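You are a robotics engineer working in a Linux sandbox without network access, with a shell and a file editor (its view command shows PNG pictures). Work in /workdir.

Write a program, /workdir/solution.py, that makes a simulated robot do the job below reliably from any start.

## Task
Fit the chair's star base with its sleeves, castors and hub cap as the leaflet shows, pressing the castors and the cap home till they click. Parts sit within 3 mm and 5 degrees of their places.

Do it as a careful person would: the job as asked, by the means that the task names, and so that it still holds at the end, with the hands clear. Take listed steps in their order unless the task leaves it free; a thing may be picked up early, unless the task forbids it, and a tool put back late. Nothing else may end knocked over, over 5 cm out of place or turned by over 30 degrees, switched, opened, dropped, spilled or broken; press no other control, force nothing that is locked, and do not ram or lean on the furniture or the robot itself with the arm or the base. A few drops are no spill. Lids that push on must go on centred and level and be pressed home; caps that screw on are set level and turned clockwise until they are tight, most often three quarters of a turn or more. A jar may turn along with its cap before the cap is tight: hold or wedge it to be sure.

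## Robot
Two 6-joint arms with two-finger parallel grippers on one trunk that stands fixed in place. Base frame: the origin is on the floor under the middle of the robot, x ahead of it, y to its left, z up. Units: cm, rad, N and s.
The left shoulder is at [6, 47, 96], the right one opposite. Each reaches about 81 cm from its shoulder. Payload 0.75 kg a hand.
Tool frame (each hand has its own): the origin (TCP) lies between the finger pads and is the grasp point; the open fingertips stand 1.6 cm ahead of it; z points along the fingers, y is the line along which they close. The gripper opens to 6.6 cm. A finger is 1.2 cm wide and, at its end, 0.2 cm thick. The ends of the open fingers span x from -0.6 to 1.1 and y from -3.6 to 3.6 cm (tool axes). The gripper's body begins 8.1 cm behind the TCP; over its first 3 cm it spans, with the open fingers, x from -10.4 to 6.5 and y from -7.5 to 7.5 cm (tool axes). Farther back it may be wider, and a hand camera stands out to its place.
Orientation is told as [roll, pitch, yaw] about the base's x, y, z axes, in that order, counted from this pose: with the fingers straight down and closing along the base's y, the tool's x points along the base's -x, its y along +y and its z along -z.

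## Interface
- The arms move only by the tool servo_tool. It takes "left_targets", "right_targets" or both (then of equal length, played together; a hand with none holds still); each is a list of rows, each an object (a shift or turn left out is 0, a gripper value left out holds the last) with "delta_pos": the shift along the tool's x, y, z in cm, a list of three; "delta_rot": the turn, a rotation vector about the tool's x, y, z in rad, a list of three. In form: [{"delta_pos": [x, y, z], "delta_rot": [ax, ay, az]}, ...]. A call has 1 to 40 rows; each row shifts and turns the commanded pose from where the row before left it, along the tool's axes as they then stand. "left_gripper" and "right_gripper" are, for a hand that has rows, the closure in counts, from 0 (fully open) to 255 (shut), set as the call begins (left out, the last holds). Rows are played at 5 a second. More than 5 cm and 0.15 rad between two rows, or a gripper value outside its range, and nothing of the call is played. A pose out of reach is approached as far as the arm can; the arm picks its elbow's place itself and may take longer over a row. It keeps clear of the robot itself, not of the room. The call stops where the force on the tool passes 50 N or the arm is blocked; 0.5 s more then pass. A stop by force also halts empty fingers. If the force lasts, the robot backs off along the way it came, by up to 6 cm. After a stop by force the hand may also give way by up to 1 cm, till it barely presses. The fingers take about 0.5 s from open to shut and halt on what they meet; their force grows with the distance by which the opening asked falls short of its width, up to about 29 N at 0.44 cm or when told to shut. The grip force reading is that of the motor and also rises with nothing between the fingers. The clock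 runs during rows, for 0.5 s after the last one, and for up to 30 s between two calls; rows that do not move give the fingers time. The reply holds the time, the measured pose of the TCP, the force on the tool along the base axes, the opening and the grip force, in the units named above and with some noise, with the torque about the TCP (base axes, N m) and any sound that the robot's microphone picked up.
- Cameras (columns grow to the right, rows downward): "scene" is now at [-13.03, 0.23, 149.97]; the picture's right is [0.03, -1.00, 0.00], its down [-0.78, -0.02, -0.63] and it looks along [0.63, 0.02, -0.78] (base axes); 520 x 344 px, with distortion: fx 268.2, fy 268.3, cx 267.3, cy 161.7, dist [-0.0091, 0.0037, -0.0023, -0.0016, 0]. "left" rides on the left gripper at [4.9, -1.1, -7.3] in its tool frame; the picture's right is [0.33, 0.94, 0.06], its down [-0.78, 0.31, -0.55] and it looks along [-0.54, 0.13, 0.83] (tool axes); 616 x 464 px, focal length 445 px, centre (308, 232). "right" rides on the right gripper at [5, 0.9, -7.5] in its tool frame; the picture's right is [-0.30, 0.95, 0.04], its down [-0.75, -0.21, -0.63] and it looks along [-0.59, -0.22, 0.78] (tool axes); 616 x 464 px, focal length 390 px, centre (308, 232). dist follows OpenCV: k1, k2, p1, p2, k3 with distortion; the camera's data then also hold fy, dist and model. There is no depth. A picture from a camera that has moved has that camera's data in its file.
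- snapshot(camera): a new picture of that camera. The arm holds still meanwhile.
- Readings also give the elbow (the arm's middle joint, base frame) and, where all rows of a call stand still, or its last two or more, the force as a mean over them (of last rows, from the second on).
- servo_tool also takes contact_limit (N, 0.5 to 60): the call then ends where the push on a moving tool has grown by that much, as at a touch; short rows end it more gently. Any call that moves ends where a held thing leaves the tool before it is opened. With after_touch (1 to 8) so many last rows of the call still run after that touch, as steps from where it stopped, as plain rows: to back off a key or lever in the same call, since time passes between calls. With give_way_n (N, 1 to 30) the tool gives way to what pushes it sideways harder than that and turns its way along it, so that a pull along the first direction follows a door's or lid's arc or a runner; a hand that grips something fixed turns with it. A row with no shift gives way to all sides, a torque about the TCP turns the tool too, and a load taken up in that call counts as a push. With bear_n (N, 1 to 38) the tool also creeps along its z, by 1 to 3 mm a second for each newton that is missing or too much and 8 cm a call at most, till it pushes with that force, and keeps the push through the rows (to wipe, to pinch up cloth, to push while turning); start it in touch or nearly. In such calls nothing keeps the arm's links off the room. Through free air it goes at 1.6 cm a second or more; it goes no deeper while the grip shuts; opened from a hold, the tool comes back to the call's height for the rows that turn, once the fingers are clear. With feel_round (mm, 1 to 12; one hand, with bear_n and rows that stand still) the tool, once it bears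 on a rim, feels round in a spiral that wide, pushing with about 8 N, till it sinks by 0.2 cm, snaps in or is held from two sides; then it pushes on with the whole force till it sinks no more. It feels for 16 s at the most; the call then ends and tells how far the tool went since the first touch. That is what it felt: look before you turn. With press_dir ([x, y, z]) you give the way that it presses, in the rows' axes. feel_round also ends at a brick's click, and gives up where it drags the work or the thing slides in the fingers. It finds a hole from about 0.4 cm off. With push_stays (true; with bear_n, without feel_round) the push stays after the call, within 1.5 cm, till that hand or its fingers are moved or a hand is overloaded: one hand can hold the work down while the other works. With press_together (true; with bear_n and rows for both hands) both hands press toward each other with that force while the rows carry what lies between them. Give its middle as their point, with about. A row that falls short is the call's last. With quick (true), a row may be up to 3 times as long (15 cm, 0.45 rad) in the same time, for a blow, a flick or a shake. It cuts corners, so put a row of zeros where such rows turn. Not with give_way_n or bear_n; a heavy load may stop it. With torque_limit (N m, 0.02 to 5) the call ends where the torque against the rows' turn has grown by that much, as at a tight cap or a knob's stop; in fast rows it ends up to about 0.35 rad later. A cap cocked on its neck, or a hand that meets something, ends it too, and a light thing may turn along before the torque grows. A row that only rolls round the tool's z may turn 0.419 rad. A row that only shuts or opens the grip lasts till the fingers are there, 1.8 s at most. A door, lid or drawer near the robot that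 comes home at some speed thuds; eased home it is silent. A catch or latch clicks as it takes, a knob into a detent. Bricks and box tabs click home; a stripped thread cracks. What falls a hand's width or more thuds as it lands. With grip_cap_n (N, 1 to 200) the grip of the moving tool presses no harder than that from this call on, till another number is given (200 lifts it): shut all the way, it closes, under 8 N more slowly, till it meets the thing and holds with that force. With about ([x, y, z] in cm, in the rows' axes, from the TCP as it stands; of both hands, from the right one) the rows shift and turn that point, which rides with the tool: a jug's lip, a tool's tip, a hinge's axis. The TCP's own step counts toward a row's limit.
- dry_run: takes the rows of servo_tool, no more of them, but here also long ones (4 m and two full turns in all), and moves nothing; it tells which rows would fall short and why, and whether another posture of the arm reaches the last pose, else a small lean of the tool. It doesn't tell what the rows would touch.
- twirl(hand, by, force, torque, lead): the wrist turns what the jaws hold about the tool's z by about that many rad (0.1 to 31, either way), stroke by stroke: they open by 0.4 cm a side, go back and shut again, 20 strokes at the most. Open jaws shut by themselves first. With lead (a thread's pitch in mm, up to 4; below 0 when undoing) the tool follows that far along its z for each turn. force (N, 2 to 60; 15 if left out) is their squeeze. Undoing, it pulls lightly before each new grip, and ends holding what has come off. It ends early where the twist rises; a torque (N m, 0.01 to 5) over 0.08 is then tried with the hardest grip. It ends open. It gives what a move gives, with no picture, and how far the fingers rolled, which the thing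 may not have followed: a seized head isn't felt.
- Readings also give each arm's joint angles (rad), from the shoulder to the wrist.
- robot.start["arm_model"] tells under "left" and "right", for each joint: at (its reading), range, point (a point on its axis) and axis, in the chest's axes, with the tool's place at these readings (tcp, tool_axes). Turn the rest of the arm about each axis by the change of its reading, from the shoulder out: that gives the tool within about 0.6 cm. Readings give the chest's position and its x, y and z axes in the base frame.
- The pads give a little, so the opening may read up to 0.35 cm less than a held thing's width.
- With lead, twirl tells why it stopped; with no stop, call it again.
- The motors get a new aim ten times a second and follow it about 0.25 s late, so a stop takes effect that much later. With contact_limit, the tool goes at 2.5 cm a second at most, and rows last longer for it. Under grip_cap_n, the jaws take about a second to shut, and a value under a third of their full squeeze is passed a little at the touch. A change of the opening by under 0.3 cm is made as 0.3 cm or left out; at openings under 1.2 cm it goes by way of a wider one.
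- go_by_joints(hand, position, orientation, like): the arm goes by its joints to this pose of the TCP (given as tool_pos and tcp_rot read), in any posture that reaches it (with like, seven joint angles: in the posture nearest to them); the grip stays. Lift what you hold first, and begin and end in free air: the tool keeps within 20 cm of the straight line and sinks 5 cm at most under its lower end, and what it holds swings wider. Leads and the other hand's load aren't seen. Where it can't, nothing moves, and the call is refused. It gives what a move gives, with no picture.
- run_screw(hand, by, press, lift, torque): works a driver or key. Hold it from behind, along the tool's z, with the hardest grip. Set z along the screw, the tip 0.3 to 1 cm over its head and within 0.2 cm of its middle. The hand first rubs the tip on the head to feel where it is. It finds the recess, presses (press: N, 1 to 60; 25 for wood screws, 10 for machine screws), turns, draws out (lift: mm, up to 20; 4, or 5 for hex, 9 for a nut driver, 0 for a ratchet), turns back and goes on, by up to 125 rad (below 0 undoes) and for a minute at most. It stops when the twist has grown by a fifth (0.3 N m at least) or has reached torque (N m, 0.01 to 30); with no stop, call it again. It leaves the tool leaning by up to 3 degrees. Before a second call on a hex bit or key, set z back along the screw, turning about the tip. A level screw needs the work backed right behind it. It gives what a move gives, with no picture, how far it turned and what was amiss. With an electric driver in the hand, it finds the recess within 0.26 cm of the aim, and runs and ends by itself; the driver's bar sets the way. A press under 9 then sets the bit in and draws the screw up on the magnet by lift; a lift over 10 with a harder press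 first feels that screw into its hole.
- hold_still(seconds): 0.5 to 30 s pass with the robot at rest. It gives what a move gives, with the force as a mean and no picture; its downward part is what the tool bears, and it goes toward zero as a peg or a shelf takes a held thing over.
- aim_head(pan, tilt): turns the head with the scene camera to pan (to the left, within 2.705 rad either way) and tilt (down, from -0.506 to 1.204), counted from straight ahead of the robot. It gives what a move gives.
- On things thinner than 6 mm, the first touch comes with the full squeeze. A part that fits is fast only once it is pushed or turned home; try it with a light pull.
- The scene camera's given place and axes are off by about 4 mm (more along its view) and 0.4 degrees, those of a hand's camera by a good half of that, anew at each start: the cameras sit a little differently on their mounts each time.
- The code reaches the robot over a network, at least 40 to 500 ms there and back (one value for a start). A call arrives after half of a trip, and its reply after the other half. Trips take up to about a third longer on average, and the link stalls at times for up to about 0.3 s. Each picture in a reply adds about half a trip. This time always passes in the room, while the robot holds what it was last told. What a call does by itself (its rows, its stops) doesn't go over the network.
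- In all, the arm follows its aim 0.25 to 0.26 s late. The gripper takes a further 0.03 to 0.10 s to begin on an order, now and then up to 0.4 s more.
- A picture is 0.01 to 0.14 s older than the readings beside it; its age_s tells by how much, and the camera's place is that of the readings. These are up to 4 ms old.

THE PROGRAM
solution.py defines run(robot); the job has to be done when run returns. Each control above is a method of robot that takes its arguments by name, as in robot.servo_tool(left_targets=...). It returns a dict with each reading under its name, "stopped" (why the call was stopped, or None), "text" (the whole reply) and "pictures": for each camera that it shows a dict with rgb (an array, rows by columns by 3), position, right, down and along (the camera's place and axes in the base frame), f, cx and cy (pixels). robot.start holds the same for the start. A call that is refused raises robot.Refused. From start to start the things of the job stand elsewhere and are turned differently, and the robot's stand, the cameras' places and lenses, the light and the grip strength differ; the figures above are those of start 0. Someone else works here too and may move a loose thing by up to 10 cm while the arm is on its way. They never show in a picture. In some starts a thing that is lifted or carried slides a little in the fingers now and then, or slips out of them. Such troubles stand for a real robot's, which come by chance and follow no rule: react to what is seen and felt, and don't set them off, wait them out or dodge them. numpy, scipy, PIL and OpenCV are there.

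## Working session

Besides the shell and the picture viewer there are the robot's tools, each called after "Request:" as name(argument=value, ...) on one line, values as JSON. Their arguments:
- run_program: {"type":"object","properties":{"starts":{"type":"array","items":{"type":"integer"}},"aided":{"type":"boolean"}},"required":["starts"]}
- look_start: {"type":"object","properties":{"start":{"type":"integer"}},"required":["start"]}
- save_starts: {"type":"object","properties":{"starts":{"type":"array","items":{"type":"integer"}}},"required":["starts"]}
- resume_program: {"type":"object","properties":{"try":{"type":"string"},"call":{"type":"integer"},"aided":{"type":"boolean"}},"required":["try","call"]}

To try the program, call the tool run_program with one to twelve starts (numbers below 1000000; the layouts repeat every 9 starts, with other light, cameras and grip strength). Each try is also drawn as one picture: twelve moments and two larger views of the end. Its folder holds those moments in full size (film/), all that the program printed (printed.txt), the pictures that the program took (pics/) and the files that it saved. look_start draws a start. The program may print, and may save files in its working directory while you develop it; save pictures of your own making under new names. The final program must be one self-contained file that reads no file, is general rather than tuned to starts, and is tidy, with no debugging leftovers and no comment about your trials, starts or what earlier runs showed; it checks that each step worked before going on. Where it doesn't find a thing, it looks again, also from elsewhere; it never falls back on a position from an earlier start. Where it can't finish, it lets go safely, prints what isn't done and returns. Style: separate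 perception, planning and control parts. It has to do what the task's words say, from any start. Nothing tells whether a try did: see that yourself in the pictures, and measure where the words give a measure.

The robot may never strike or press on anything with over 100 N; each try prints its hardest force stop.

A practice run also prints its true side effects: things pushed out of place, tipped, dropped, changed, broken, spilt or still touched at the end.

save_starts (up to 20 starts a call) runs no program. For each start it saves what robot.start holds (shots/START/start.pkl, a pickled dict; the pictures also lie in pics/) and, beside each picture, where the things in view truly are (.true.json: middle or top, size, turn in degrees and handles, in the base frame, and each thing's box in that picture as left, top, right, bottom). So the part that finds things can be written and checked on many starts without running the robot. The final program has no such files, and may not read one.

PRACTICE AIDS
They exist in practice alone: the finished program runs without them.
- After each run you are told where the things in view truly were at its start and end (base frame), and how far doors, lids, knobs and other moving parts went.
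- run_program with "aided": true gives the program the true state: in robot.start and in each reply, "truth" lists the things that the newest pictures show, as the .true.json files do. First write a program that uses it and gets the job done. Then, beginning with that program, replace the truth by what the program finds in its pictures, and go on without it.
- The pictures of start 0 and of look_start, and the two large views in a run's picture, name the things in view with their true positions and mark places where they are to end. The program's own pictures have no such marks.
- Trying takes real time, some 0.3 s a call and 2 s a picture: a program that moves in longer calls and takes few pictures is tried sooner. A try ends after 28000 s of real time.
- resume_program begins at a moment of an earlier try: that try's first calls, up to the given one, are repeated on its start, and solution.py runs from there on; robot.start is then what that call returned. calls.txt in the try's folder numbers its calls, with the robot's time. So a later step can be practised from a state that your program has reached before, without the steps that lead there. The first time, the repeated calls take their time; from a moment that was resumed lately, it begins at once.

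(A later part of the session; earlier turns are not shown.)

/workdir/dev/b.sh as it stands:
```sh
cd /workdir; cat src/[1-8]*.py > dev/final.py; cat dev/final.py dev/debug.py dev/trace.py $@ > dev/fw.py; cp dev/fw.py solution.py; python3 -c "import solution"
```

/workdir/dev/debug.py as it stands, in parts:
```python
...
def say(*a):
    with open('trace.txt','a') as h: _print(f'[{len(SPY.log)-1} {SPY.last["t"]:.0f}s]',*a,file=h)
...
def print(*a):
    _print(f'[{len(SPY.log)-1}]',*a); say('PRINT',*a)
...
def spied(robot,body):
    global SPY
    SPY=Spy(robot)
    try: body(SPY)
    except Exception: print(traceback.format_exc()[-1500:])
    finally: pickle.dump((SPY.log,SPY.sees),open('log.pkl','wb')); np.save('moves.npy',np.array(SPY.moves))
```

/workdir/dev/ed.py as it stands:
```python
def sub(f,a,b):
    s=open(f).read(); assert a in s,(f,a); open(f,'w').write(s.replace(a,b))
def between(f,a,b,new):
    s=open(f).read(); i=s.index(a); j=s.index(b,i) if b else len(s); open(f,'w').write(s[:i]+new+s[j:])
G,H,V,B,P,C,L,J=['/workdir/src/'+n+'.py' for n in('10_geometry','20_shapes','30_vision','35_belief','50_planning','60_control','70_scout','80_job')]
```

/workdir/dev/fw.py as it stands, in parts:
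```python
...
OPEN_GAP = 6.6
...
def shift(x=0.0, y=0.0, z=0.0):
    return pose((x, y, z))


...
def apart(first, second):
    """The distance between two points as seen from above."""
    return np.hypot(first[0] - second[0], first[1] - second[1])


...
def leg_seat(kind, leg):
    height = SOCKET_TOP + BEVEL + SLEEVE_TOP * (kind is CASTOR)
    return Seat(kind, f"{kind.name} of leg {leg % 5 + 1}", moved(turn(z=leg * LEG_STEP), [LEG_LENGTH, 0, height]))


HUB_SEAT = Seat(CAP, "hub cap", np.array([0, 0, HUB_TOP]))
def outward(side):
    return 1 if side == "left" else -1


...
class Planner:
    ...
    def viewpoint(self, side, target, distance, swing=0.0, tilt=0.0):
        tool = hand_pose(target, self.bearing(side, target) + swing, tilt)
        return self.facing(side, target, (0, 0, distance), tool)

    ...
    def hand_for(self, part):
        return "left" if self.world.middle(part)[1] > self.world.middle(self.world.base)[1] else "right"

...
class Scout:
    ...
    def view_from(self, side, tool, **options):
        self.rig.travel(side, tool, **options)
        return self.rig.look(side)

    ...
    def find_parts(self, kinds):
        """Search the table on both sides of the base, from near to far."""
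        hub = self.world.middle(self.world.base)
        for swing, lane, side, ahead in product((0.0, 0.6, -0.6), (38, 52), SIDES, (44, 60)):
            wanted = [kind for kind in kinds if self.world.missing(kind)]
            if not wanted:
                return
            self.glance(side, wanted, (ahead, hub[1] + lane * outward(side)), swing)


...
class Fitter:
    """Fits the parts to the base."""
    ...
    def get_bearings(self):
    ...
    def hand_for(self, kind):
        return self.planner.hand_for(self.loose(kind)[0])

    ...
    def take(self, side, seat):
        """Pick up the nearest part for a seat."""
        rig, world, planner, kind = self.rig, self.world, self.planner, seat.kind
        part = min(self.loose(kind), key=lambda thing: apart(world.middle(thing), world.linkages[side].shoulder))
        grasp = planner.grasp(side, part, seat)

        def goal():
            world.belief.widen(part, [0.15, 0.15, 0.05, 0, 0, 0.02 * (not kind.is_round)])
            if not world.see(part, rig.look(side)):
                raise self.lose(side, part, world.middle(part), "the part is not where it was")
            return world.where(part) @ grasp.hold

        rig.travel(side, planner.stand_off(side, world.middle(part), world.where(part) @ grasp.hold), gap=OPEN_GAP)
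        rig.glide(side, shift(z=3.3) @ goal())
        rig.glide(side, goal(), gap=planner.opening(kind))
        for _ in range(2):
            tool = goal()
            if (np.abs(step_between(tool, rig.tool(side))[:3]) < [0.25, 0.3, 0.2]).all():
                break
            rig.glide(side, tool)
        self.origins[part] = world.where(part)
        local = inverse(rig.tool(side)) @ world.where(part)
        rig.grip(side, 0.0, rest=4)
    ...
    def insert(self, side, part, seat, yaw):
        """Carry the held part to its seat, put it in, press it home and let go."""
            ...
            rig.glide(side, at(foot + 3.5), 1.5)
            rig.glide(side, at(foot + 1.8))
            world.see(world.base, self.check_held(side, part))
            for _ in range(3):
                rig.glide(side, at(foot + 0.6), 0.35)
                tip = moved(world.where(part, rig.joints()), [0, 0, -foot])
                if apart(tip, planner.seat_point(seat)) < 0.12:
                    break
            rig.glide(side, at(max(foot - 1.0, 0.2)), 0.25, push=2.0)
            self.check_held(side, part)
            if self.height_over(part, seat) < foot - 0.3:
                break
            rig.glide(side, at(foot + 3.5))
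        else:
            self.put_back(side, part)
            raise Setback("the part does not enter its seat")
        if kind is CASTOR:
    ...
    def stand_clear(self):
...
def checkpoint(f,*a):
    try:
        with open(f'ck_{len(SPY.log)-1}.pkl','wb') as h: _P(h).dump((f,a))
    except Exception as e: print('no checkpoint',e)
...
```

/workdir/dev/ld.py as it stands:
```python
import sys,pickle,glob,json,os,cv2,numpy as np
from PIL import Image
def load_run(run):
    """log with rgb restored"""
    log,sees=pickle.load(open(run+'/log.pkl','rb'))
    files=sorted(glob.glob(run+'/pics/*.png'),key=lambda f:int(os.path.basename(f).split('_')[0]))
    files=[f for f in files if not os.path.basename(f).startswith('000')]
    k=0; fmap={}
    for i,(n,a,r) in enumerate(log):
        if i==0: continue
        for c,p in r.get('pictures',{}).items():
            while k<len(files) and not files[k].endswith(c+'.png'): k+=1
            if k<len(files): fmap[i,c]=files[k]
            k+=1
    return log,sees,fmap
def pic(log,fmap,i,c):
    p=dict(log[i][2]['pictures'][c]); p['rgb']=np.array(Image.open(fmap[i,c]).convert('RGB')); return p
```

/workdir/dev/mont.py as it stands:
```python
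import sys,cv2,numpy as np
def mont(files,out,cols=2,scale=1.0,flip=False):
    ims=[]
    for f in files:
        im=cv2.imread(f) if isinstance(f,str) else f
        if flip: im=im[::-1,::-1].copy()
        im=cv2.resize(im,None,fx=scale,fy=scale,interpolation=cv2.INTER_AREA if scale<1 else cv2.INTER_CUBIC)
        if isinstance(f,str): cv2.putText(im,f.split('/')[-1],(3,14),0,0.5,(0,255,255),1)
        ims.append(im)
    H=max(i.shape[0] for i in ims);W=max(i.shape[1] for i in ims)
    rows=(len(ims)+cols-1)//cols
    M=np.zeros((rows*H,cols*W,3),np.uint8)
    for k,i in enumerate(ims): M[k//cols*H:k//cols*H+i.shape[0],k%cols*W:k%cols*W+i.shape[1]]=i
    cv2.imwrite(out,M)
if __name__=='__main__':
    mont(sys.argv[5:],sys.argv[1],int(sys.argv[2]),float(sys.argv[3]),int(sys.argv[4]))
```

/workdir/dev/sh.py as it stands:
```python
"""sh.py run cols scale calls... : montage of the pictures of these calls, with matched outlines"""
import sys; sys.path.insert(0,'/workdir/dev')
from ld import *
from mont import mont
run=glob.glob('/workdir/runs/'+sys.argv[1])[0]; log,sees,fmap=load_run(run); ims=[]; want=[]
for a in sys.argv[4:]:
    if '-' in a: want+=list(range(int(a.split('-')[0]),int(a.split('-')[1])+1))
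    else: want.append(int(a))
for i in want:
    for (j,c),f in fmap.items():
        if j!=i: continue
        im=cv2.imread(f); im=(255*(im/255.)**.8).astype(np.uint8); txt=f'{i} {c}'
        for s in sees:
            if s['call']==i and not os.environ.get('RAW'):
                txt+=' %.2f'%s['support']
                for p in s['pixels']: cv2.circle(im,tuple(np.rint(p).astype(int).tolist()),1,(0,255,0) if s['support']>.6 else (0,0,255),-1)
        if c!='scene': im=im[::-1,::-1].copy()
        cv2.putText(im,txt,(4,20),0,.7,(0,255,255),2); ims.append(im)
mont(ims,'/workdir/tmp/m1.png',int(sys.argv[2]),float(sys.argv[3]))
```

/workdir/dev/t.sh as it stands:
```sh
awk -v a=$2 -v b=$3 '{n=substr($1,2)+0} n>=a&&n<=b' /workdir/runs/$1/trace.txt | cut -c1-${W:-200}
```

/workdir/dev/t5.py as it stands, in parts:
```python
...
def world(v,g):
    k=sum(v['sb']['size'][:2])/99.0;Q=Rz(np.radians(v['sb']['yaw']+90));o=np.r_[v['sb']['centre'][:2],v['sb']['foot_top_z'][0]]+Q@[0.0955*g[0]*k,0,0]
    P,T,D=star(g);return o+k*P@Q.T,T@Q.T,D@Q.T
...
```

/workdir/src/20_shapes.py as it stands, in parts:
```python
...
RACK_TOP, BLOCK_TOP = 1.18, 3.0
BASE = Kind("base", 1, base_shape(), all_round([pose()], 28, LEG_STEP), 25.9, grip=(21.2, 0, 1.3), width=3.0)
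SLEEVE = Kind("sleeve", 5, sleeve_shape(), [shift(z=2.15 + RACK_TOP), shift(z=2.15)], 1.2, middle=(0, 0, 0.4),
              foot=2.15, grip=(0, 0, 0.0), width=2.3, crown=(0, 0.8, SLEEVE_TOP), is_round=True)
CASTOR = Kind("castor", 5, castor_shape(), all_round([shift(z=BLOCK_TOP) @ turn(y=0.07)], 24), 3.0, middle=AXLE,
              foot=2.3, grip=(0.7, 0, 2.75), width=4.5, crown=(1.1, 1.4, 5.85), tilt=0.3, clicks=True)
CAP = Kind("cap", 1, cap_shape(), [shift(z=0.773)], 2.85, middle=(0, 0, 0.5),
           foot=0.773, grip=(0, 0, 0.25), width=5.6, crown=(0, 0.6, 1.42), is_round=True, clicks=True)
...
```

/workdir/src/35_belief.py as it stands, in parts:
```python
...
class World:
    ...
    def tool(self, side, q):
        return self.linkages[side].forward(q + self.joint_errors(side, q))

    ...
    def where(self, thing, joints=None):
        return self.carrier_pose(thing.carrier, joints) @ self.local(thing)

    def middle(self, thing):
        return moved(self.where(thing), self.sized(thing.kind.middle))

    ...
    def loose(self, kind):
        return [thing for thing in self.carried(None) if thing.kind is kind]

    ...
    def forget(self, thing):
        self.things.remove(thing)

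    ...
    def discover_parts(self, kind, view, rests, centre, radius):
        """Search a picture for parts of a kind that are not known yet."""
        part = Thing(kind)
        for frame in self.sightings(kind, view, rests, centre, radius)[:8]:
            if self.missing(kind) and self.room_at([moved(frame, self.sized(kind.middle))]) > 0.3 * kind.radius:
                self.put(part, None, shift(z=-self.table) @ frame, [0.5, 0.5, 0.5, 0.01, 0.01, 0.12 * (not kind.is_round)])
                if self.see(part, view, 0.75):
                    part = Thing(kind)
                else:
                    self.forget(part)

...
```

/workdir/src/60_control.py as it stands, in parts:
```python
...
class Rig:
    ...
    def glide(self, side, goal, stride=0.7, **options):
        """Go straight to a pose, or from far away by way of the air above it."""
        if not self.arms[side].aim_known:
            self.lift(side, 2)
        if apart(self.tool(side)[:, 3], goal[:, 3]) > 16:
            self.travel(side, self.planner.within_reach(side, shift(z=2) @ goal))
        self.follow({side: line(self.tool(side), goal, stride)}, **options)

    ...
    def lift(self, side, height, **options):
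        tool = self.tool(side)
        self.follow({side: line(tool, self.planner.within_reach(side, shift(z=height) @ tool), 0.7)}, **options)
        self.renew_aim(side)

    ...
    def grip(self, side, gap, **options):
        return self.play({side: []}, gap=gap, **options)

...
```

```bash
cd /workdir && bash dev/t.sh 018_start105 112 124; bash dev/t.sh 018_start105 151 154; bash dev/t.sh 018_start115 367 375;  bash dev/t.sh 018_start115 28 34 | grep "castor.* ok"; grep "GRASP castor" runs/018_start108/trace.txt; python3 - <<'EOF'
import sys; sys.path.insert(0,'dev')
from ld import *
for r,a,b in (('018_start117',205,225),('018_start111',289,308)):
    log,sees,fmap=load_run('/workdir/runs/'+r)
    print(log[0][2]['arm_model']['right']['range'])
    for i in range(a,b):
        if 'right_joint angles' in log[i][2] and log[i][0]!='snapshot': print(i,log[i][0],log[i][2]['right_joint angles'],log[i][2]['right_tool_pos'],log[i][2]['right_tcp_rot'])
EOF
bash dev/t.sh 018_start117 207 213; bash dev/t.sh 018_start111 291 297
```

```text
[112 275s]    left 15 to [40.9 37.3 84.7] err [ 0.04 -0.12  0.04] rot 0.2  F [ 1. -0.  2.] gap 6.58
[113 275s]    see sleeve table left ok 0.99 151 step [-0.37 -0.02  0.61] [ 0.  -0.6  0. ] at [45.52 36.15 77.04] yaw 0.0 
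[114 279s]    left 9 to [45.8 36.1 82. ] err [ 0.16 -0.06  0.14] rot 0.3  F [-4.  1.  1.] gap 6.58
[115 279s]    see sleeve table left ok 0.95 211 step [0.01 0.02 0.01] [ 0.1 -0.1 -0. ] at [45.52 36.17 77.04] yaw 0.0 
[116 282s]    left 5 to [45.8 36.1 78.7] err [ 0.07 -0.    0.1 ] rot 0.3  F [ 1. -0.  2.] gap 4.38
[117 282s]    see sleeve table left ok 0.93 269 step [ 0.01 -0.03  0.03] [ 0.1 -0.3 -0. ] at [45.53 36.14 77.07] yaw -0.0 
[119 288s]    left 6 to [45.9 36.1 82.8] err [-0.09  0.03 -0.05] rot 0.4  F [-0.  1. -3.] gap 2.31
[120 288s]    see sleeve hand left ok 0.82 207 step [0.01 0.03 0.01] [-0.1 -0.1  0. ] at [45.46 36.27 81.  ] yaw -0.0 local [0.57 0.03 1.67] up [-5.77 -0.09]
[121 293s]    left 12 to [43.2 24.8 86.9] err [-0.03 -0.27  0.1 ] rot 0.3  F [ 0. -0.  2.] gap 2.31
[122 293s]    see base table left ok 0.91 310 step [ 0.08  0.15 -0.12] [ 0.2  0.  -0. ] at [52.34  2.15 73.62] yaw 40.3 
[122 293s]    see sleeve hand left ok 0.95 207 step [-0.01  0.    0.01] [0.  0.  0.2] at [42.89 24.68 85.35] yaw -15.8 local [0.57 0.03 1.66] up [-5.78 -0.11]
[123 296s]    left 2 to [43.3 24.9 85.4] err [ 0.01 -0.11  0.07] rot 0.2  F [ 0. -0.  2.] gap 2.31
[124 298s]    left 3 to [43.3 24.9 83.7] err [0.11 0.01 0.12] rot 0.3  F [ 0. -1.  2.] gap 2.31
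[151 364s]    right 20 to [ 28.  -42.  101.6] err [-0.32 -0.02  0.06] rot 0.3  F [-0.  0. -3.] gap 6.61
[151 364s] GRASP sleeve of leg 3 [52.32 35.92 76.83] tilt 6 yaw -15 seat yaw -31
[152 369s]    left 14 to [47.3 37.1 84.7] err [ 0.03 -0.05  0.1 ] rot 0.2  F [ 1. -0.  2.] gap 6.61
[153 369s]    see sleeve table left NO 0.2 144 step [0.04 0.17 0.01] [ 0.1 -0.1  0. ] at [52.32 35.92 76.42] yaw -0.0 
[154 372s]    left 5 to [47.3 37.  87.8] err [ 0.11  0.01 -0.06] rot 0.2  F [ 0. -0. -3.] gap 6.61
[367 699s]    right 4 to [ 48.8 -17.1  86.4] err [0.04 0.   0.28] rot 0.2  F [ 6.  4. -1.] gap 6.47
[368 699s]    see base table right ok 0.95 300 step [ 0.06 -0.06  0.06] [-0.1  0.1 -0.5] at [58.15  8.17 73.55] yaw -169.3 
[368 699s]    see castor base right ok 0.97 236 step [-0.07  0.03  0.07] [ 0.9  2.  -0.1] at [ 55.01 -15.64  78.78] yaw 34.0 local [ 7.5  22.82  5.23] up [-2.14  0.06]
[368 699s] HOME castor of leg 2 [0.08 0.   0.08] lean 2.1
[368 699s] GRASP castor of leg 1 [ 65.49 -29.6   80.05] tilt 17 yaw 1 seat yaw 61
[369 703s]    right 8 to [ 57.4 -27.7  88.1] err [-0.3  -0.03  0.07] rot 0.6  F [-3. -1.  1.] gap 6.47
[370 703s]    see castor table right ok 0.79 218 step [-0.44  0.8  -0.57] [ 0.3 -0.2 -2.8] at [ 67.69 -30.12  76.27] yaw 178.8 
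[371 707s]    right 16 to [ 66.7 -30.1  83.9] err [ 0.02 -0.03 -0.17] rot 0.3  F [-10.  -3.  -0.] gap 6.47
[372 707s]    see castor table right ok 0.64 285 step [0.32 0.02 0.01] [-0.5 -0.1 -0.4] at [ 67.38 -30.14  76.3 ] yaw 178.4 
[373 710s]    right 5 to [ 66.4 -30.2  80.7] err [0.04 0.02 0.16] rot 0.3  F [2. 1. 2.] gap 6.47
[374 710s]    see castor table right NO 0.56 306 step [ 0.06 -0.13  0.13] [-0.5  0.1  0.9] at [ 67.38 -30.14  76.3 ] yaw 178.4 
[375 712s]    right 5 to [ 66.4 -30.2  83.8] err [-0.04 -0.07 -0.03] rot 0.3  F [-1. -0. -3.] gap 6.47
[29 61s]    see castor table right ok 0.84 108 step [-0.03 -0.01  0.04] [ 0.4 -0.   1.8] at [ 67.23 -29.49  76.4 ] yaw -178.3 
[31 68s]    see castor table right ok 0.91 186 step [ 0.18  0.03 -0.06] [ 0.2  0.1 -2.3] at [ 54.02 -29.46  76.33] yaw -2.4 
[31 68s]    see castor table right ok 0.87 208 step [ 0.02  0.07 -0.11] [ 0.6  0.1 -2.4] at [ 43.88 -38.38  76.29] yaw -2.4 
[204 375s] GRASP castor of leg 5 [ 48.08 -34.46  80.39] tilt 17 yaw 2 seat yaw 33
[247 459s] GRASP castor of leg 4 [ 47.7  -25.19  80.38] tilt 17 yaw 1 seat yaw 33
[292 538s] GRASP castor of leg 3 [ 57.83 -34.08  80.48] tilt 17 yaw 3 seat yaw 33
[335 617s] GRASP castor of leg 2 [ 57.65 -24.52  80.23] tilt 17 yaw 6 seat yaw 33
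[358 650s] GRASP castor of leg 1 [ 67.48 -24.22  80.26] tilt 32 yaw 3 seat yaw 60
[[-3.05433, 3.05433], [-1.81514, 1.22173], [0.0, 0.0], [0.03491, 3.10669], [-3.05433, 3.05433], [-1.8326, 2.19911], [-3.05433, 3.05433]]
205 servo_tool [0.307, 0.641, 0.0, 1.379, -0.042, 1.478, 3.053] [47.02, -34.86, 84.82] [0.007, -0.36, -2.736]
207 servo_tool [0.307, 0.614, 0.0, 1.353, -0.04, 1.539, 3.054] [46.95, -34.87, 86.85] [0.005, -0.368, -2.74]
208 go_by_joints [0.307, 0.614, 0.0, 1.353, -0.04, 1.538, 3.054] [46.97, -34.87, 86.85] [0.005, -0.366, -2.74]
209 servo_tool [0.302, 0.614, 0.0, 1.353, -0.035, 1.532, 3.058] [47.09, -34.89, 86.8] [0.002, -0.36, -2.751]
211 servo_tool [0.302, 0.579, 0.0, 1.333, -0.033, 1.574, 3.061] [47.1, -34.87, 88.96] [0.004, -0.351, -2.755]
212 go_by_joints [0.302, 0.579, 0.0, 1.333, -0.033, 1.576, 3.061] [47.11, -34.87, 89.0] [0.004, -0.351, -2.755]
213 servo_tool [0.298, 0.579, 0.0, 1.335, -0.03, 1.569, 3.061] [47.23, -34.91, 88.91] [0.002, -0.344, -2.758]
215 servo_tool [0.3, 0.546, 0.0, 1.306, -0.026, 1.62, 3.058] [47.24, -34.81, 91.29] [-0.002, -0.333, -2.756]
216 go_by_joints [0.298, 0.546, 0.0, 1.306, -0.026, 1.62, 3.058] [47.24, -34.8, 91.29] [-0.003, -0.333, -2.756]
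217 servo_tool [0.293, 0.552, 0.0, 1.314, -0.019, 1.604, 3.061] [47.36, -34.92, 90.85] [-0.009, -0.328, -2.765]
218 servo_tool [0.293, 0.553, 0.0, 1.319, -0.019, 1.599, 3.061] [47.27, -34.95, 90.58] [-0.009, -0.33, -2.765]
219 servo_tool [0.293, 0.553, 0.0, 1.319, -0.019, 1.599, 3.061] [47.27, -34.95, 90.58] [-0.009, -0.33, -2.765]
220 servo_tool [0.293, 0.531, 0.0, 1.264, -0.019, 1.686, 3.06] [47.22, -34.93, 93.4] [-0.009, -0.339, -2.765]
221 go_by_joints [0.293, 0.531, 0.0, 1.264, -0.017, 1.686, 3.06] [47.23, -34.92, 93.4] [-0.01, -0.339, -2.765]
222 servo_tool [0.45, -0.141, 0.0, 2.107, -0.04, 1.173, 0.126] [32.86, -34.84, 95.07] [-0.037, -0.01, 0.34]
224 servo_tool [0.442, 0.18, 0.0, 2.117, -0.183, 0.632, 0.468] [41.25, -32.71, 85.13] [-0.032, -0.243, 0.114]
[[-3.05433, 3.05433], [-1.81514, 1.22173], [0.0, 0.0], [0.03491, 3.10669], [-3.05433, 3.05433], [-1.8326, 2.19911], [-3.05433, 3.05433]]
289 servo_tool [-0.058, 0.569, 0.0, 1.546, 0.073, 1.442, -3.054] [44.82, -47.78, 84.35] [-0.029, -0.421, 2.978]
291 servo_tool [-0.058, 0.531, 0.0, 1.527, 0.075, 1.491, -3.06] [44.92, -47.76, 86.54] [-0.037, -0.414, 2.986]
292 go_by_joints [-0.058, 0.531, 0.0, 1.527, 0.075, 1.492, -3.06] [44.92, -47.77, 86.55] [-0.035, -0.414, 2.986]
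293 servo_tool [-0.049, 0.56, 0.0, 1.545, 0.066, 1.442, -3.06] [44.98, -47.61, 84.65] [-0.026, -0.408, 2.993]
295 servo_tool [-0.045, 0.529, 0.0, 1.522, 0.063, 1.51, -3.06] [44.82, -47.52, 86.82] [-0.024, -0.422, 3.002]
296 go_by_joints [-0.045, 0.529, 0.0, 1.522, 0.063, 1.508, -3.06] [44.83, -47.52, 86.83] [-0.024, -0.422, 3.002]
297 servo_tool [-0.045, 0.55, 0.0, 1.532, 0.058, 1.47, -3.06] [44.98, -47.65, 85.49] [-0.018, -0.413, 2.999]
299 servo_tool [-0.042, 0.527, 0.0, 1.506, 0.058, 1.532, -3.061] [44.94, -47.43, 87.4] [-0.021, -0.428, 3.009]
300 go_by_joints [-0.04, 0.525, 0.0, 1.506, 0.058, 1.532, -3.06] [44.95, -47.43, 87.41] [-0.021, -0.426, 3.007]
301 servo_tool [-0.04, 0.562, 0.0, 1.515, 0.058, 1.484, -3.06] [45.19, -47.41, 85.47] [-0.019, -0.422, 3.005]
302 servo_tool [-0.038, 0.564, 0.0, 1.515, 0.052, 1.482, -3.06] [45.18, -47.48, 85.35] [-0.014, -0.422, 3.007]
303 servo_tool [-0.038, 0.564, 0.0, 1.518, 0.052, 1.478, -3.06] [45.12, -47.48, 85.27] [-0.014, -0.424, 3.007]
304 servo_tool [-0.038, 0.518, 0.0, 1.487, 0.047, 1.562, -3.06] [45.02, -47.53, 88.31] [-0.01, -0.429, 3.012]
305 go_by_joints [-0.038, 0.518, 0.0, 1.487, 0.047, 1.562, -3.06] [45.03, -47.54, 88.32] [-0.011, -0.428, 3.013]
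306 servo_tool [0.122, -0.274, 0.0, 2.234, 0.04, 1.225, 0.157] [30.24, -43.26, 95.17] [0.03, 0.049, -0.051]
[207 454s]    right 3 to [ 47.  -34.6  87.2] err [-0.12 -0.01  0.08] rot 0.6  F [-0. -0. -3.] gap 6.59
[209 456s]   !! servo_tool  right hand out of reach, approached as far as the arm can: row 1 (row 1: joint 6 at its end (1 is at the shoulder); short by 0.6 cm and 0.017 rad)
[209 456s]    right 9 to [ 47.4 -34.5  81.4] err [-0.44 -0.12  5.84] rot 16.7  F [-2. -0.  1.] gap 6.59
[210 456s]    see castor table right ok 0.8 128 step [-0.06  0.04 -0.05] [ 0.1  0.  -0.7] at [ 46.32 -34.51  77.04] yaw 2.2 
[211 458s]    right 3 to [ 47.  -34.6  89.2] err [-0.03  0.    0.2 ] rot 0.5  F [-1. -0. -3.] gap 6.59
[213 460s]   !! servo_tool  right hand out of reach, approached as far as the arm can: row 1 (row 1: joint 6 at its end (1 is at the shoulder); short by 0.9 cm and 0.017 rad)
[213 460s]    right 12 to [ 47.4 -34.5  81.4] err [-0.27 -0.17  7.99] rot 17.1  F [-2.  0.  1.] gap 6.59
[291 591s]    right 3 to [ 45.8 -47.9  86. ] err [ 0.06 -0.02  0.22] rot 0.4  F [-0.  0. -4.] gap 6.58
[293 594s]   !! servo_tool  right hand out of reach, approached as far as the arm can: row 4 (row 4: joint 6 at its end (1 is at the shoulder); short by 0.7 cm and 0.017 rad)
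[293 594s]    right 9 to [ 46.  -48.   80.3] err [-0.03  0.28  4.  ] rot 3.8  F [ 0. -1.  2.] gap 6.29
[294 594s]    see castor table right ok 0.72 253 step [ 0.   -0.    0.01] [-0.2  0.2  0.1] at [ 44.98 -47.94  76.06] yaw -4.0 
[295 596s]    right 3 to [ 46.  -47.7  86.3] err [-0.21  0.03  0.16] rot 0.9  F [-0. -0. -3.] gap 6.29
[297 598s]   !! servo_tool  right hand out of reach, approached as far as the arm can: row 3 (row 3: joint 6 at its end (1 is at the shoulder); short by 0.7 cm and 0.017 rad)
[297 598s]    right 9 to [ 46.  -48.   80.3] err [-0.05  0.23  4.83] rot 3.4  F [ 0. -1.  1.] gap 6.29
```

```bash
cd /workdir && python3 dev/sh.py '018_start105' 3 0.67 113-125 153 156
```

```text
(no output)
```

View /workdir/tmp/m1.png

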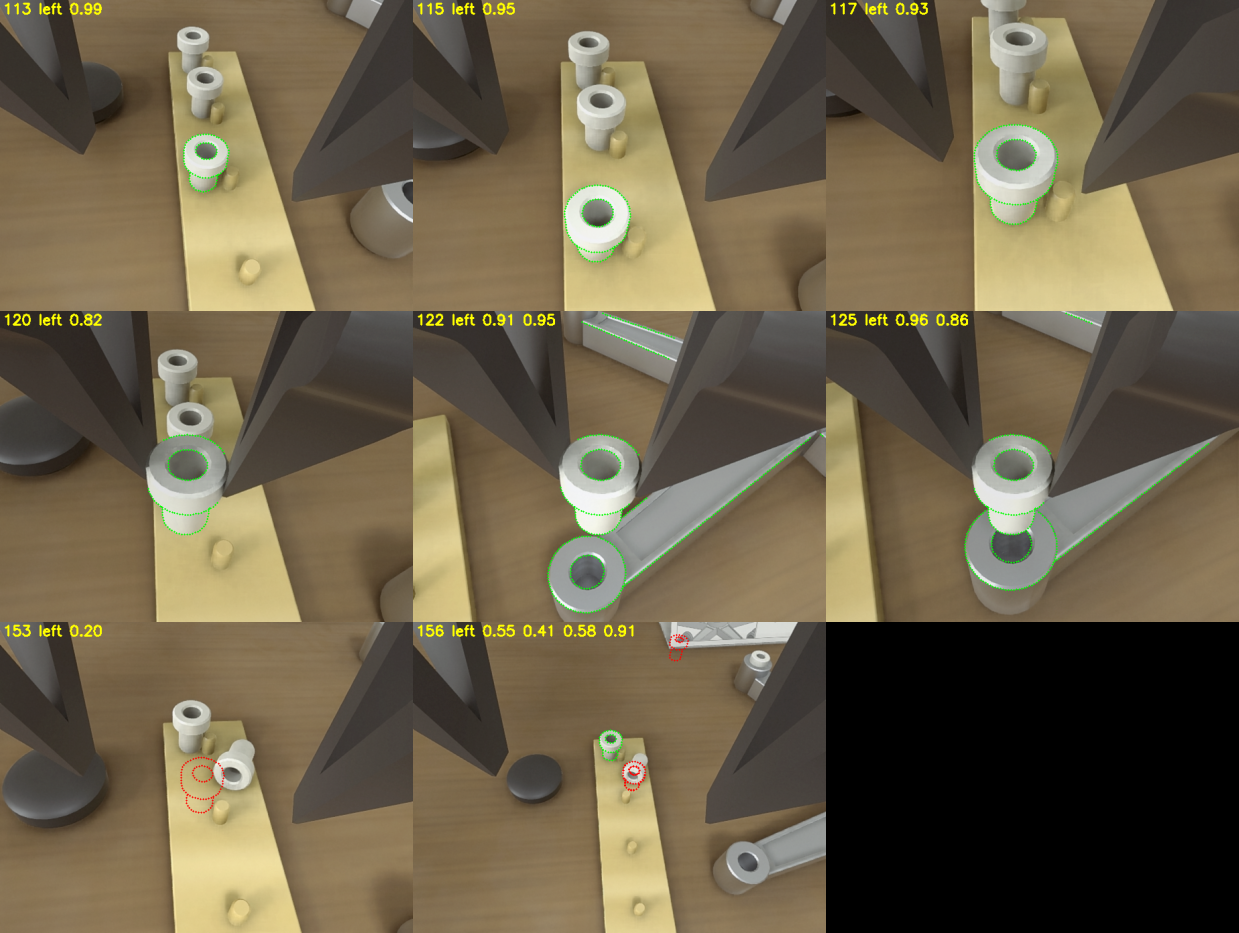

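```bash
cd /workdir && bash dev/t.sh 018_start105 126 150 | grep -E "left [0-9]|MISS"; bash dev/t.sh 018_start110 33 40 | grep " ok"; bash dev/t.sh 018_start110 183 200 | grep -E " ok|GRASP|left [0-9]" | head -12;  bash dev/t.sh 018_start117 200 206;  bash dev/t.sh 018_start111 285 290; bash dev/t.sh 018_start108 247 256; RAW=1 python3 dev/sh.py '018_start105' 3 0.67 128 133 135 148 153; ls runs/018_start105/film
```

```text
[126 301s]    left 4 to [43.2 24.8 82.5] err [0.06 0.07 0.14] rot 0.3  F [ 1. -0.  2.] gap 2.31
[127 304s]    left 7 to [43.2 24.8 80.9] err [-0.05 -0.02 -0.09] rot 0.2 push 2.0 F [ 1. -1.  2.] gap 2.31
[129 307s]    left 4 to [43.2 24.8 79.9] err [ 0.01 -0.04  0.06] rot 0.2  F [-4.  2.  2.] gap 2.31
[131 312s]    left 6 to [43.3 24.8 83.9] err [ 0.1   0.02 -0.05] rot 0.2  F [ 0.  0. -3.] gap 4.41
[132 314s]    left 4 to [38.5 27.6 86.3] err [-0.12  0.07  0.15] rot 0.3  F [ 4. -2. -1.] gap 6.61
[134 320s]    left 16 to [25.7 -0.1 84.5] err [-0.14  0.2   0.  ] rot 0.3  F [ 0. -1.  2.] gap 6.61
[138 330s]    left 10 to [30.8  0.7 80.1] err [-0.08  0.12 -0.15] rot 0.2  F [-3.  5.  1.] gap 6.61
[139 332s]    left 5 to [30.8  0.7 76.6] err [-0.    0.16 -0.16] rot 0.6  F [-1.  4.  2.] gap 6.61
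[143 345s]    left 15 to [44.4 21.3 76.6] err [-0.06  0.08 -0.23] rot 0.9  F [-9.  4.  0.] gap 3.22
[145 350s]    left 7 to [44.5 21.3 80.9] err [ 0.08  0.01 -0.17] rot 0.1  F [ 0. -0. -3.] gap 6.61
[147 355s]    left 4 to [42.8 26.1 84.5] err [ 0.13 -0.07  0.28] rot 0.1  F [ 5. -3. -2.] gap 6.61
[150 358s] MISS [0.52 0.22] 1.5
[35 78s]    see sleeve table left ok 0.92 63 step [ 0.01 -0.09 -0.27] [-0.3 -0.1  0. ] at [53.05 44.98 77.9 ] yaw 0.0 
[37 84s]    see castor table right ok 0.84 190 step [-0.03 -0.03  0.07] [-0.4  0.2  5.6] at [ 40.63 -42.    77.91] yaw 5.6 
[183 349s]    left 13 to [49.7 43.4 85. ] err [0.05 0.11 0.06] rot 0.1  F [ 2. -0.  2.] gap 6.59
[185 352s]    left 5 to [49.8 43.5 88.1] err [0.03 0.07 0.  ] rot 0.2  F [-1.  0. -4.] gap 6.59
[186 354s]    left 7 to [43.  41.  98.3] err [-0.03  0.01 -0.19] rot 0.3  F [ 1.  0. -2.] gap 6.59
[188 357s]    left 8 to [48.2 35.  98.3] err [-0.08  0.13 -0.01] rot 0.2  F [-6.  2. -2.] gap 6.59
[190 362s]    left 14 to [42.9 49.  98.3] err [0.06 0.18 0.01] rot 0.1  F [6. 0. 1.] gap 6.59
[192 366s]    left 9 to [33.2 42.1 98.3] err [0.1  0.09 0.02] rot 0.2  F [ 5. -0.  1.] gap 6.59
[194 369s]    left 8 to [49.2 42.1 98.3] err [-0.07  0.19  0.12] rot 0.1  F [-7.  0. -2.] gap 6.59
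[200 378s]    left 8 to [35.4 52.7 98.3] err [0.14 0.11 0.05] rot 0.3  F [5. 1. 1.] gap 6.59
[200 436s]    left 4 to [30.4  8.3 85.6] err [ 0.15 -0.25  0.04] rot 0.3  F [ 3. -4. -1.] gap 6.59
[201 436s]    see base table left ok 0.94 250 step [-0.01  0.02  0.01] [-0.  -0.  -0.1] at [59.28  9.97 74.12] yaw -22.6 
[201 436s]    see sleeve base left ok 0.97 96 step [-0.03 -0.01 -0.02] [ 0.1 -0.9  0. ] at [36.05  4.44 78.27] yaw -55.3 local [-19.32 -14.02   4.15] up [-0.71  0.37]
[201 436s] HOME sleeve of leg 4 [-0.03  0.01 -0.02] lean 0.8
[202 441s]    left 16 to [ 28.   42.  102.1] err [-0.    0.    0.13] rot 0.3  F [ 1. -1. -3.] gap 6.59
[202 441s] GRASP castor of leg 5 [ 48.07 -34.47  80.36] tilt 17 yaw 2 seat yaw 33
[203 445s]    right 9 to [ 40.2 -32.9  88.4] err [ 0.16 -0.02  0.14] rot 0.4  F [ 1. -0.  2.] gap 6.59
[204 445s]    see castor table right ok 0.84 246 step [-0.07  0.03  0.11] [ 0.1 -0.   0.2] at [ 46.35 -34.57  77.12] yaw 2.7 
[205 451s]   !! servo_tool  right hand out of reach, approached as far as the arm can: row 25 (row 25: joint 6 at its end (1 is at the shoulder); short by 0.2 cm and 0.07 rad)
[205 451s]    right 27 to [ 47.4 -34.5  84.8] err [-0.44 -0.06  0.41] rot 17.7  F [-7. -2.  0.] gap 6.59
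[206 451s]    see castor table right ok 0.79 245 step [ 0.01  0.03 -0.13] [0.1 0.9 0.2] at [ 46.38 -34.54  77.07] yaw 2.9 
[285 572s]    see base table right ok 0.99 309 step [-0.04  0.04 -0.02] [0.  0.  0.1] at [52.17  1.08 73.36] yaw 107.8 
[285 572s] MISS [ 0.03 -0.09] -0.2
[286 577s]    left 19 to [ 28.   42.  101.4] err [ 0.11  0.05 -0.05] rot 0.1  F [ 1. -1. -3.] gap 6.6
[286 577s] GRASP castor of leg 3 [ 46.65 -48.24  79.37] tilt 17 yaw -4 seat yaw 34
[287 582s]    right 18 to [ 38.3 -45.8  85.6] err [-0.07  0.13  0.12] rot 0.5  F [0. 0. 2.] gap 6.58
[288 582s]    see castor table right ok 0.88 219 step [ 0.03 -0.01 -0.  ] [-0.2 -0.1 -0.2] at [ 44.97 -48.08  76.19] yaw -4.5 
[289 589s]   !! servo_tool  right hand out of reach, approached as far as the arm can: row 27 (row 27: joint 6 at its end (1 is at the shoulder); short by 0.2 cm and 0.07 rad)
[289 589s]    right 27 to [ 45.9 -48.2  83.7] err [-0.21  0.3   0.08] rot 3.9  F [-6. -0.  0.] gap 6.58
[290 589s]    see castor table right ok 0.66 265 step [-0.11  0.17 -0.33] [-0.7  1.2  0.4] at [ 44.96 -47.94  76.05] yaw -4.1 
[247 459s]    left 18 to [ 28.   42.  102.2] err [0.16 0.07 0.04] rot 0.2  F [ 4. -1.  1.] gap 6.58
[247 459s] GRASP castor of leg 4 [ 47.7  -25.19  80.38] tilt 17 yaw 1 seat yaw 33
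[248 464s]    right 18 to [ 41.6 -24.9  87. ] err [ 0.06 -0.09  0.15] rot 0.4  F [1. 0. 2.] gap 6.6
[249 464s]    see castor table right ok 0.83 268 step [-0.08 -0.08 -0.01] [0.5 0.2 1.2] at [ 45.9  -25.34  77.1 ] yaw 1.9 
[250 467s]    right 9 to [ 46.9 -25.3  84.7] err [0.08 0.07 0.15] rot 0.4  F [-5. -3.  1.] gap 6.6
[251 467s]    see castor table right ok 0.9 303 step [-0.06  0.05  0.06] [0.3 0.3 0.3] at [ 45.86 -25.3   77.16] yaw 2.3 
[252 469s]    right 5 to [ 46.9 -25.2  81.5] err [ 0.09 -0.02  0.19] rot 0.4  F [1. 1. 2.] gap 6.6
[253 469s]    see castor table right ok 0.82 296 step [ 0.08 -0.02 -0.08] [ 0.   0.5 -0.1] at [ 45.94 -25.31  77.1 ] yaw 2.2 
[254 471s]    right 1 to [ 47.  -25.3  81.4] err [ 0.02 -0.02 -0.01] rot 0.1  F [-5. -3.  1.] gap 6.6
[255 471s]    see castor table right ok 0.83 300 step [-0.    0.02  0.02] [0.  0.3 0. ] at [ 45.95 -25.29  77.12] yaw 2.2 
00_0s.png
01_24s.png
02_55s.png
03_88s.png
04_114s.png
05_151s.png
06_192s.png
07_239s.png
08_301s.png
09_381s.png
10_478s.png
11_567s.png
```

View /workdir/tmp/m1.png

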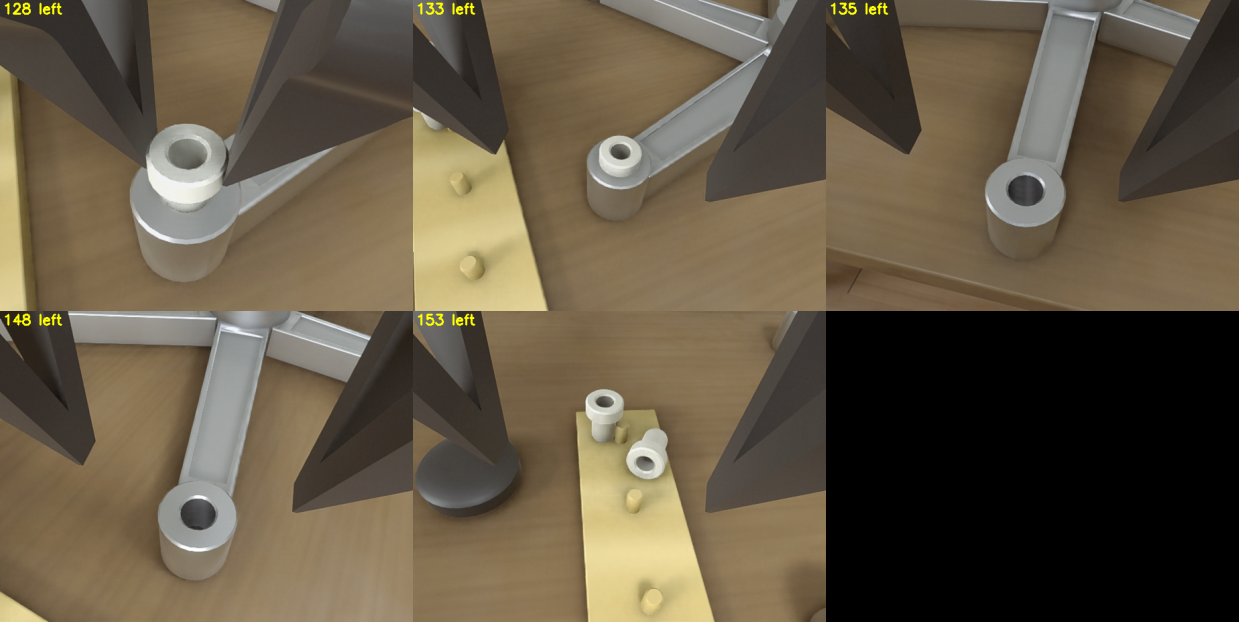

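```bash
cd /workdir && cat > tmp/e.py <<'EOF'
import sys; sys.path.insert(0,'dev')
from ed import *
sub(H,"[shift(z=2.15 + RACK_TOP), shift(z=2.15)]","[shift(z=2.15 + RACK_TOP)]")
sub(B,"[0.5, 0.5, 0.5, 0.01, 0.01, 0.12","[0.8, 0.8, 0.5, 0.01, 0.01, 0.12")
sub(L,"SIDES, (44, 60))","SIDES, (41, 58))")
sub(J,'''        rig.glide(side, shift(z=3.3) @ goal())
''','''        goal()
        grasp = planner.grasp(side, part, seat)
        rig.glide(side, shift(z=3.3) @ world.where(part) @ grasp.hold)
''')
sub(J,", 0.25, push=2.0)",", 0.25)")
EOF
python3 tmp/e.py; cat > tmp/drop.py <<'EOF'

def _drop(robot):
    f=Fitter(robot); f.get_bearings(); rig,w,p=f.rig,f.world,f.planner
    rng=np.random.default_rng(int(w.size*1e6)); far=rng.random()<0.4
    for kind in (SLEEVE,CASTOR,CAP):
        side=f.hand_for(kind); seat=HUB_SEAT if kind is CAP else leg_seat(kind,-outward(side))
        for i in range(3 if kind is not CAP else 1):
            if not w.loose(kind): break
            if kind is not CAP and i: w.forget(min(w.loose(kind), key=lambda t: apart(w.middle(t), w.linkages[side].shoulder)))
            if not w.loose(kind): break
            try: part,g=f.take(side,seat)
            except Setback: continue
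            if far: rig.glide(side,shift(0,-8*outward(side),6)@rig.tool(side),2.0)
            else: rig.glide(side,shift(*rng.normal(size=2)*0.4)@rig.tool(side))
            place=rig.tool(side)[:3,3]; rig.grip(side,OPEN_GAP,rest=8); w.forget(part); rig.lift(side,3)
            say('DROP',kind.name,place,far)
            for swing in (0,0.7,-0.7):
                v=f.scout.view_from(side,p.viewpoint(side,np.r_[place[:2],w.table+3],33,swing)); checkpoint(f,side,kind,place)
    f.stand_clear()
def run(robot): spied(robot,_drop)
EOF
bash dev/b.sh tmp/drop.py
```

```text
(no output)
```

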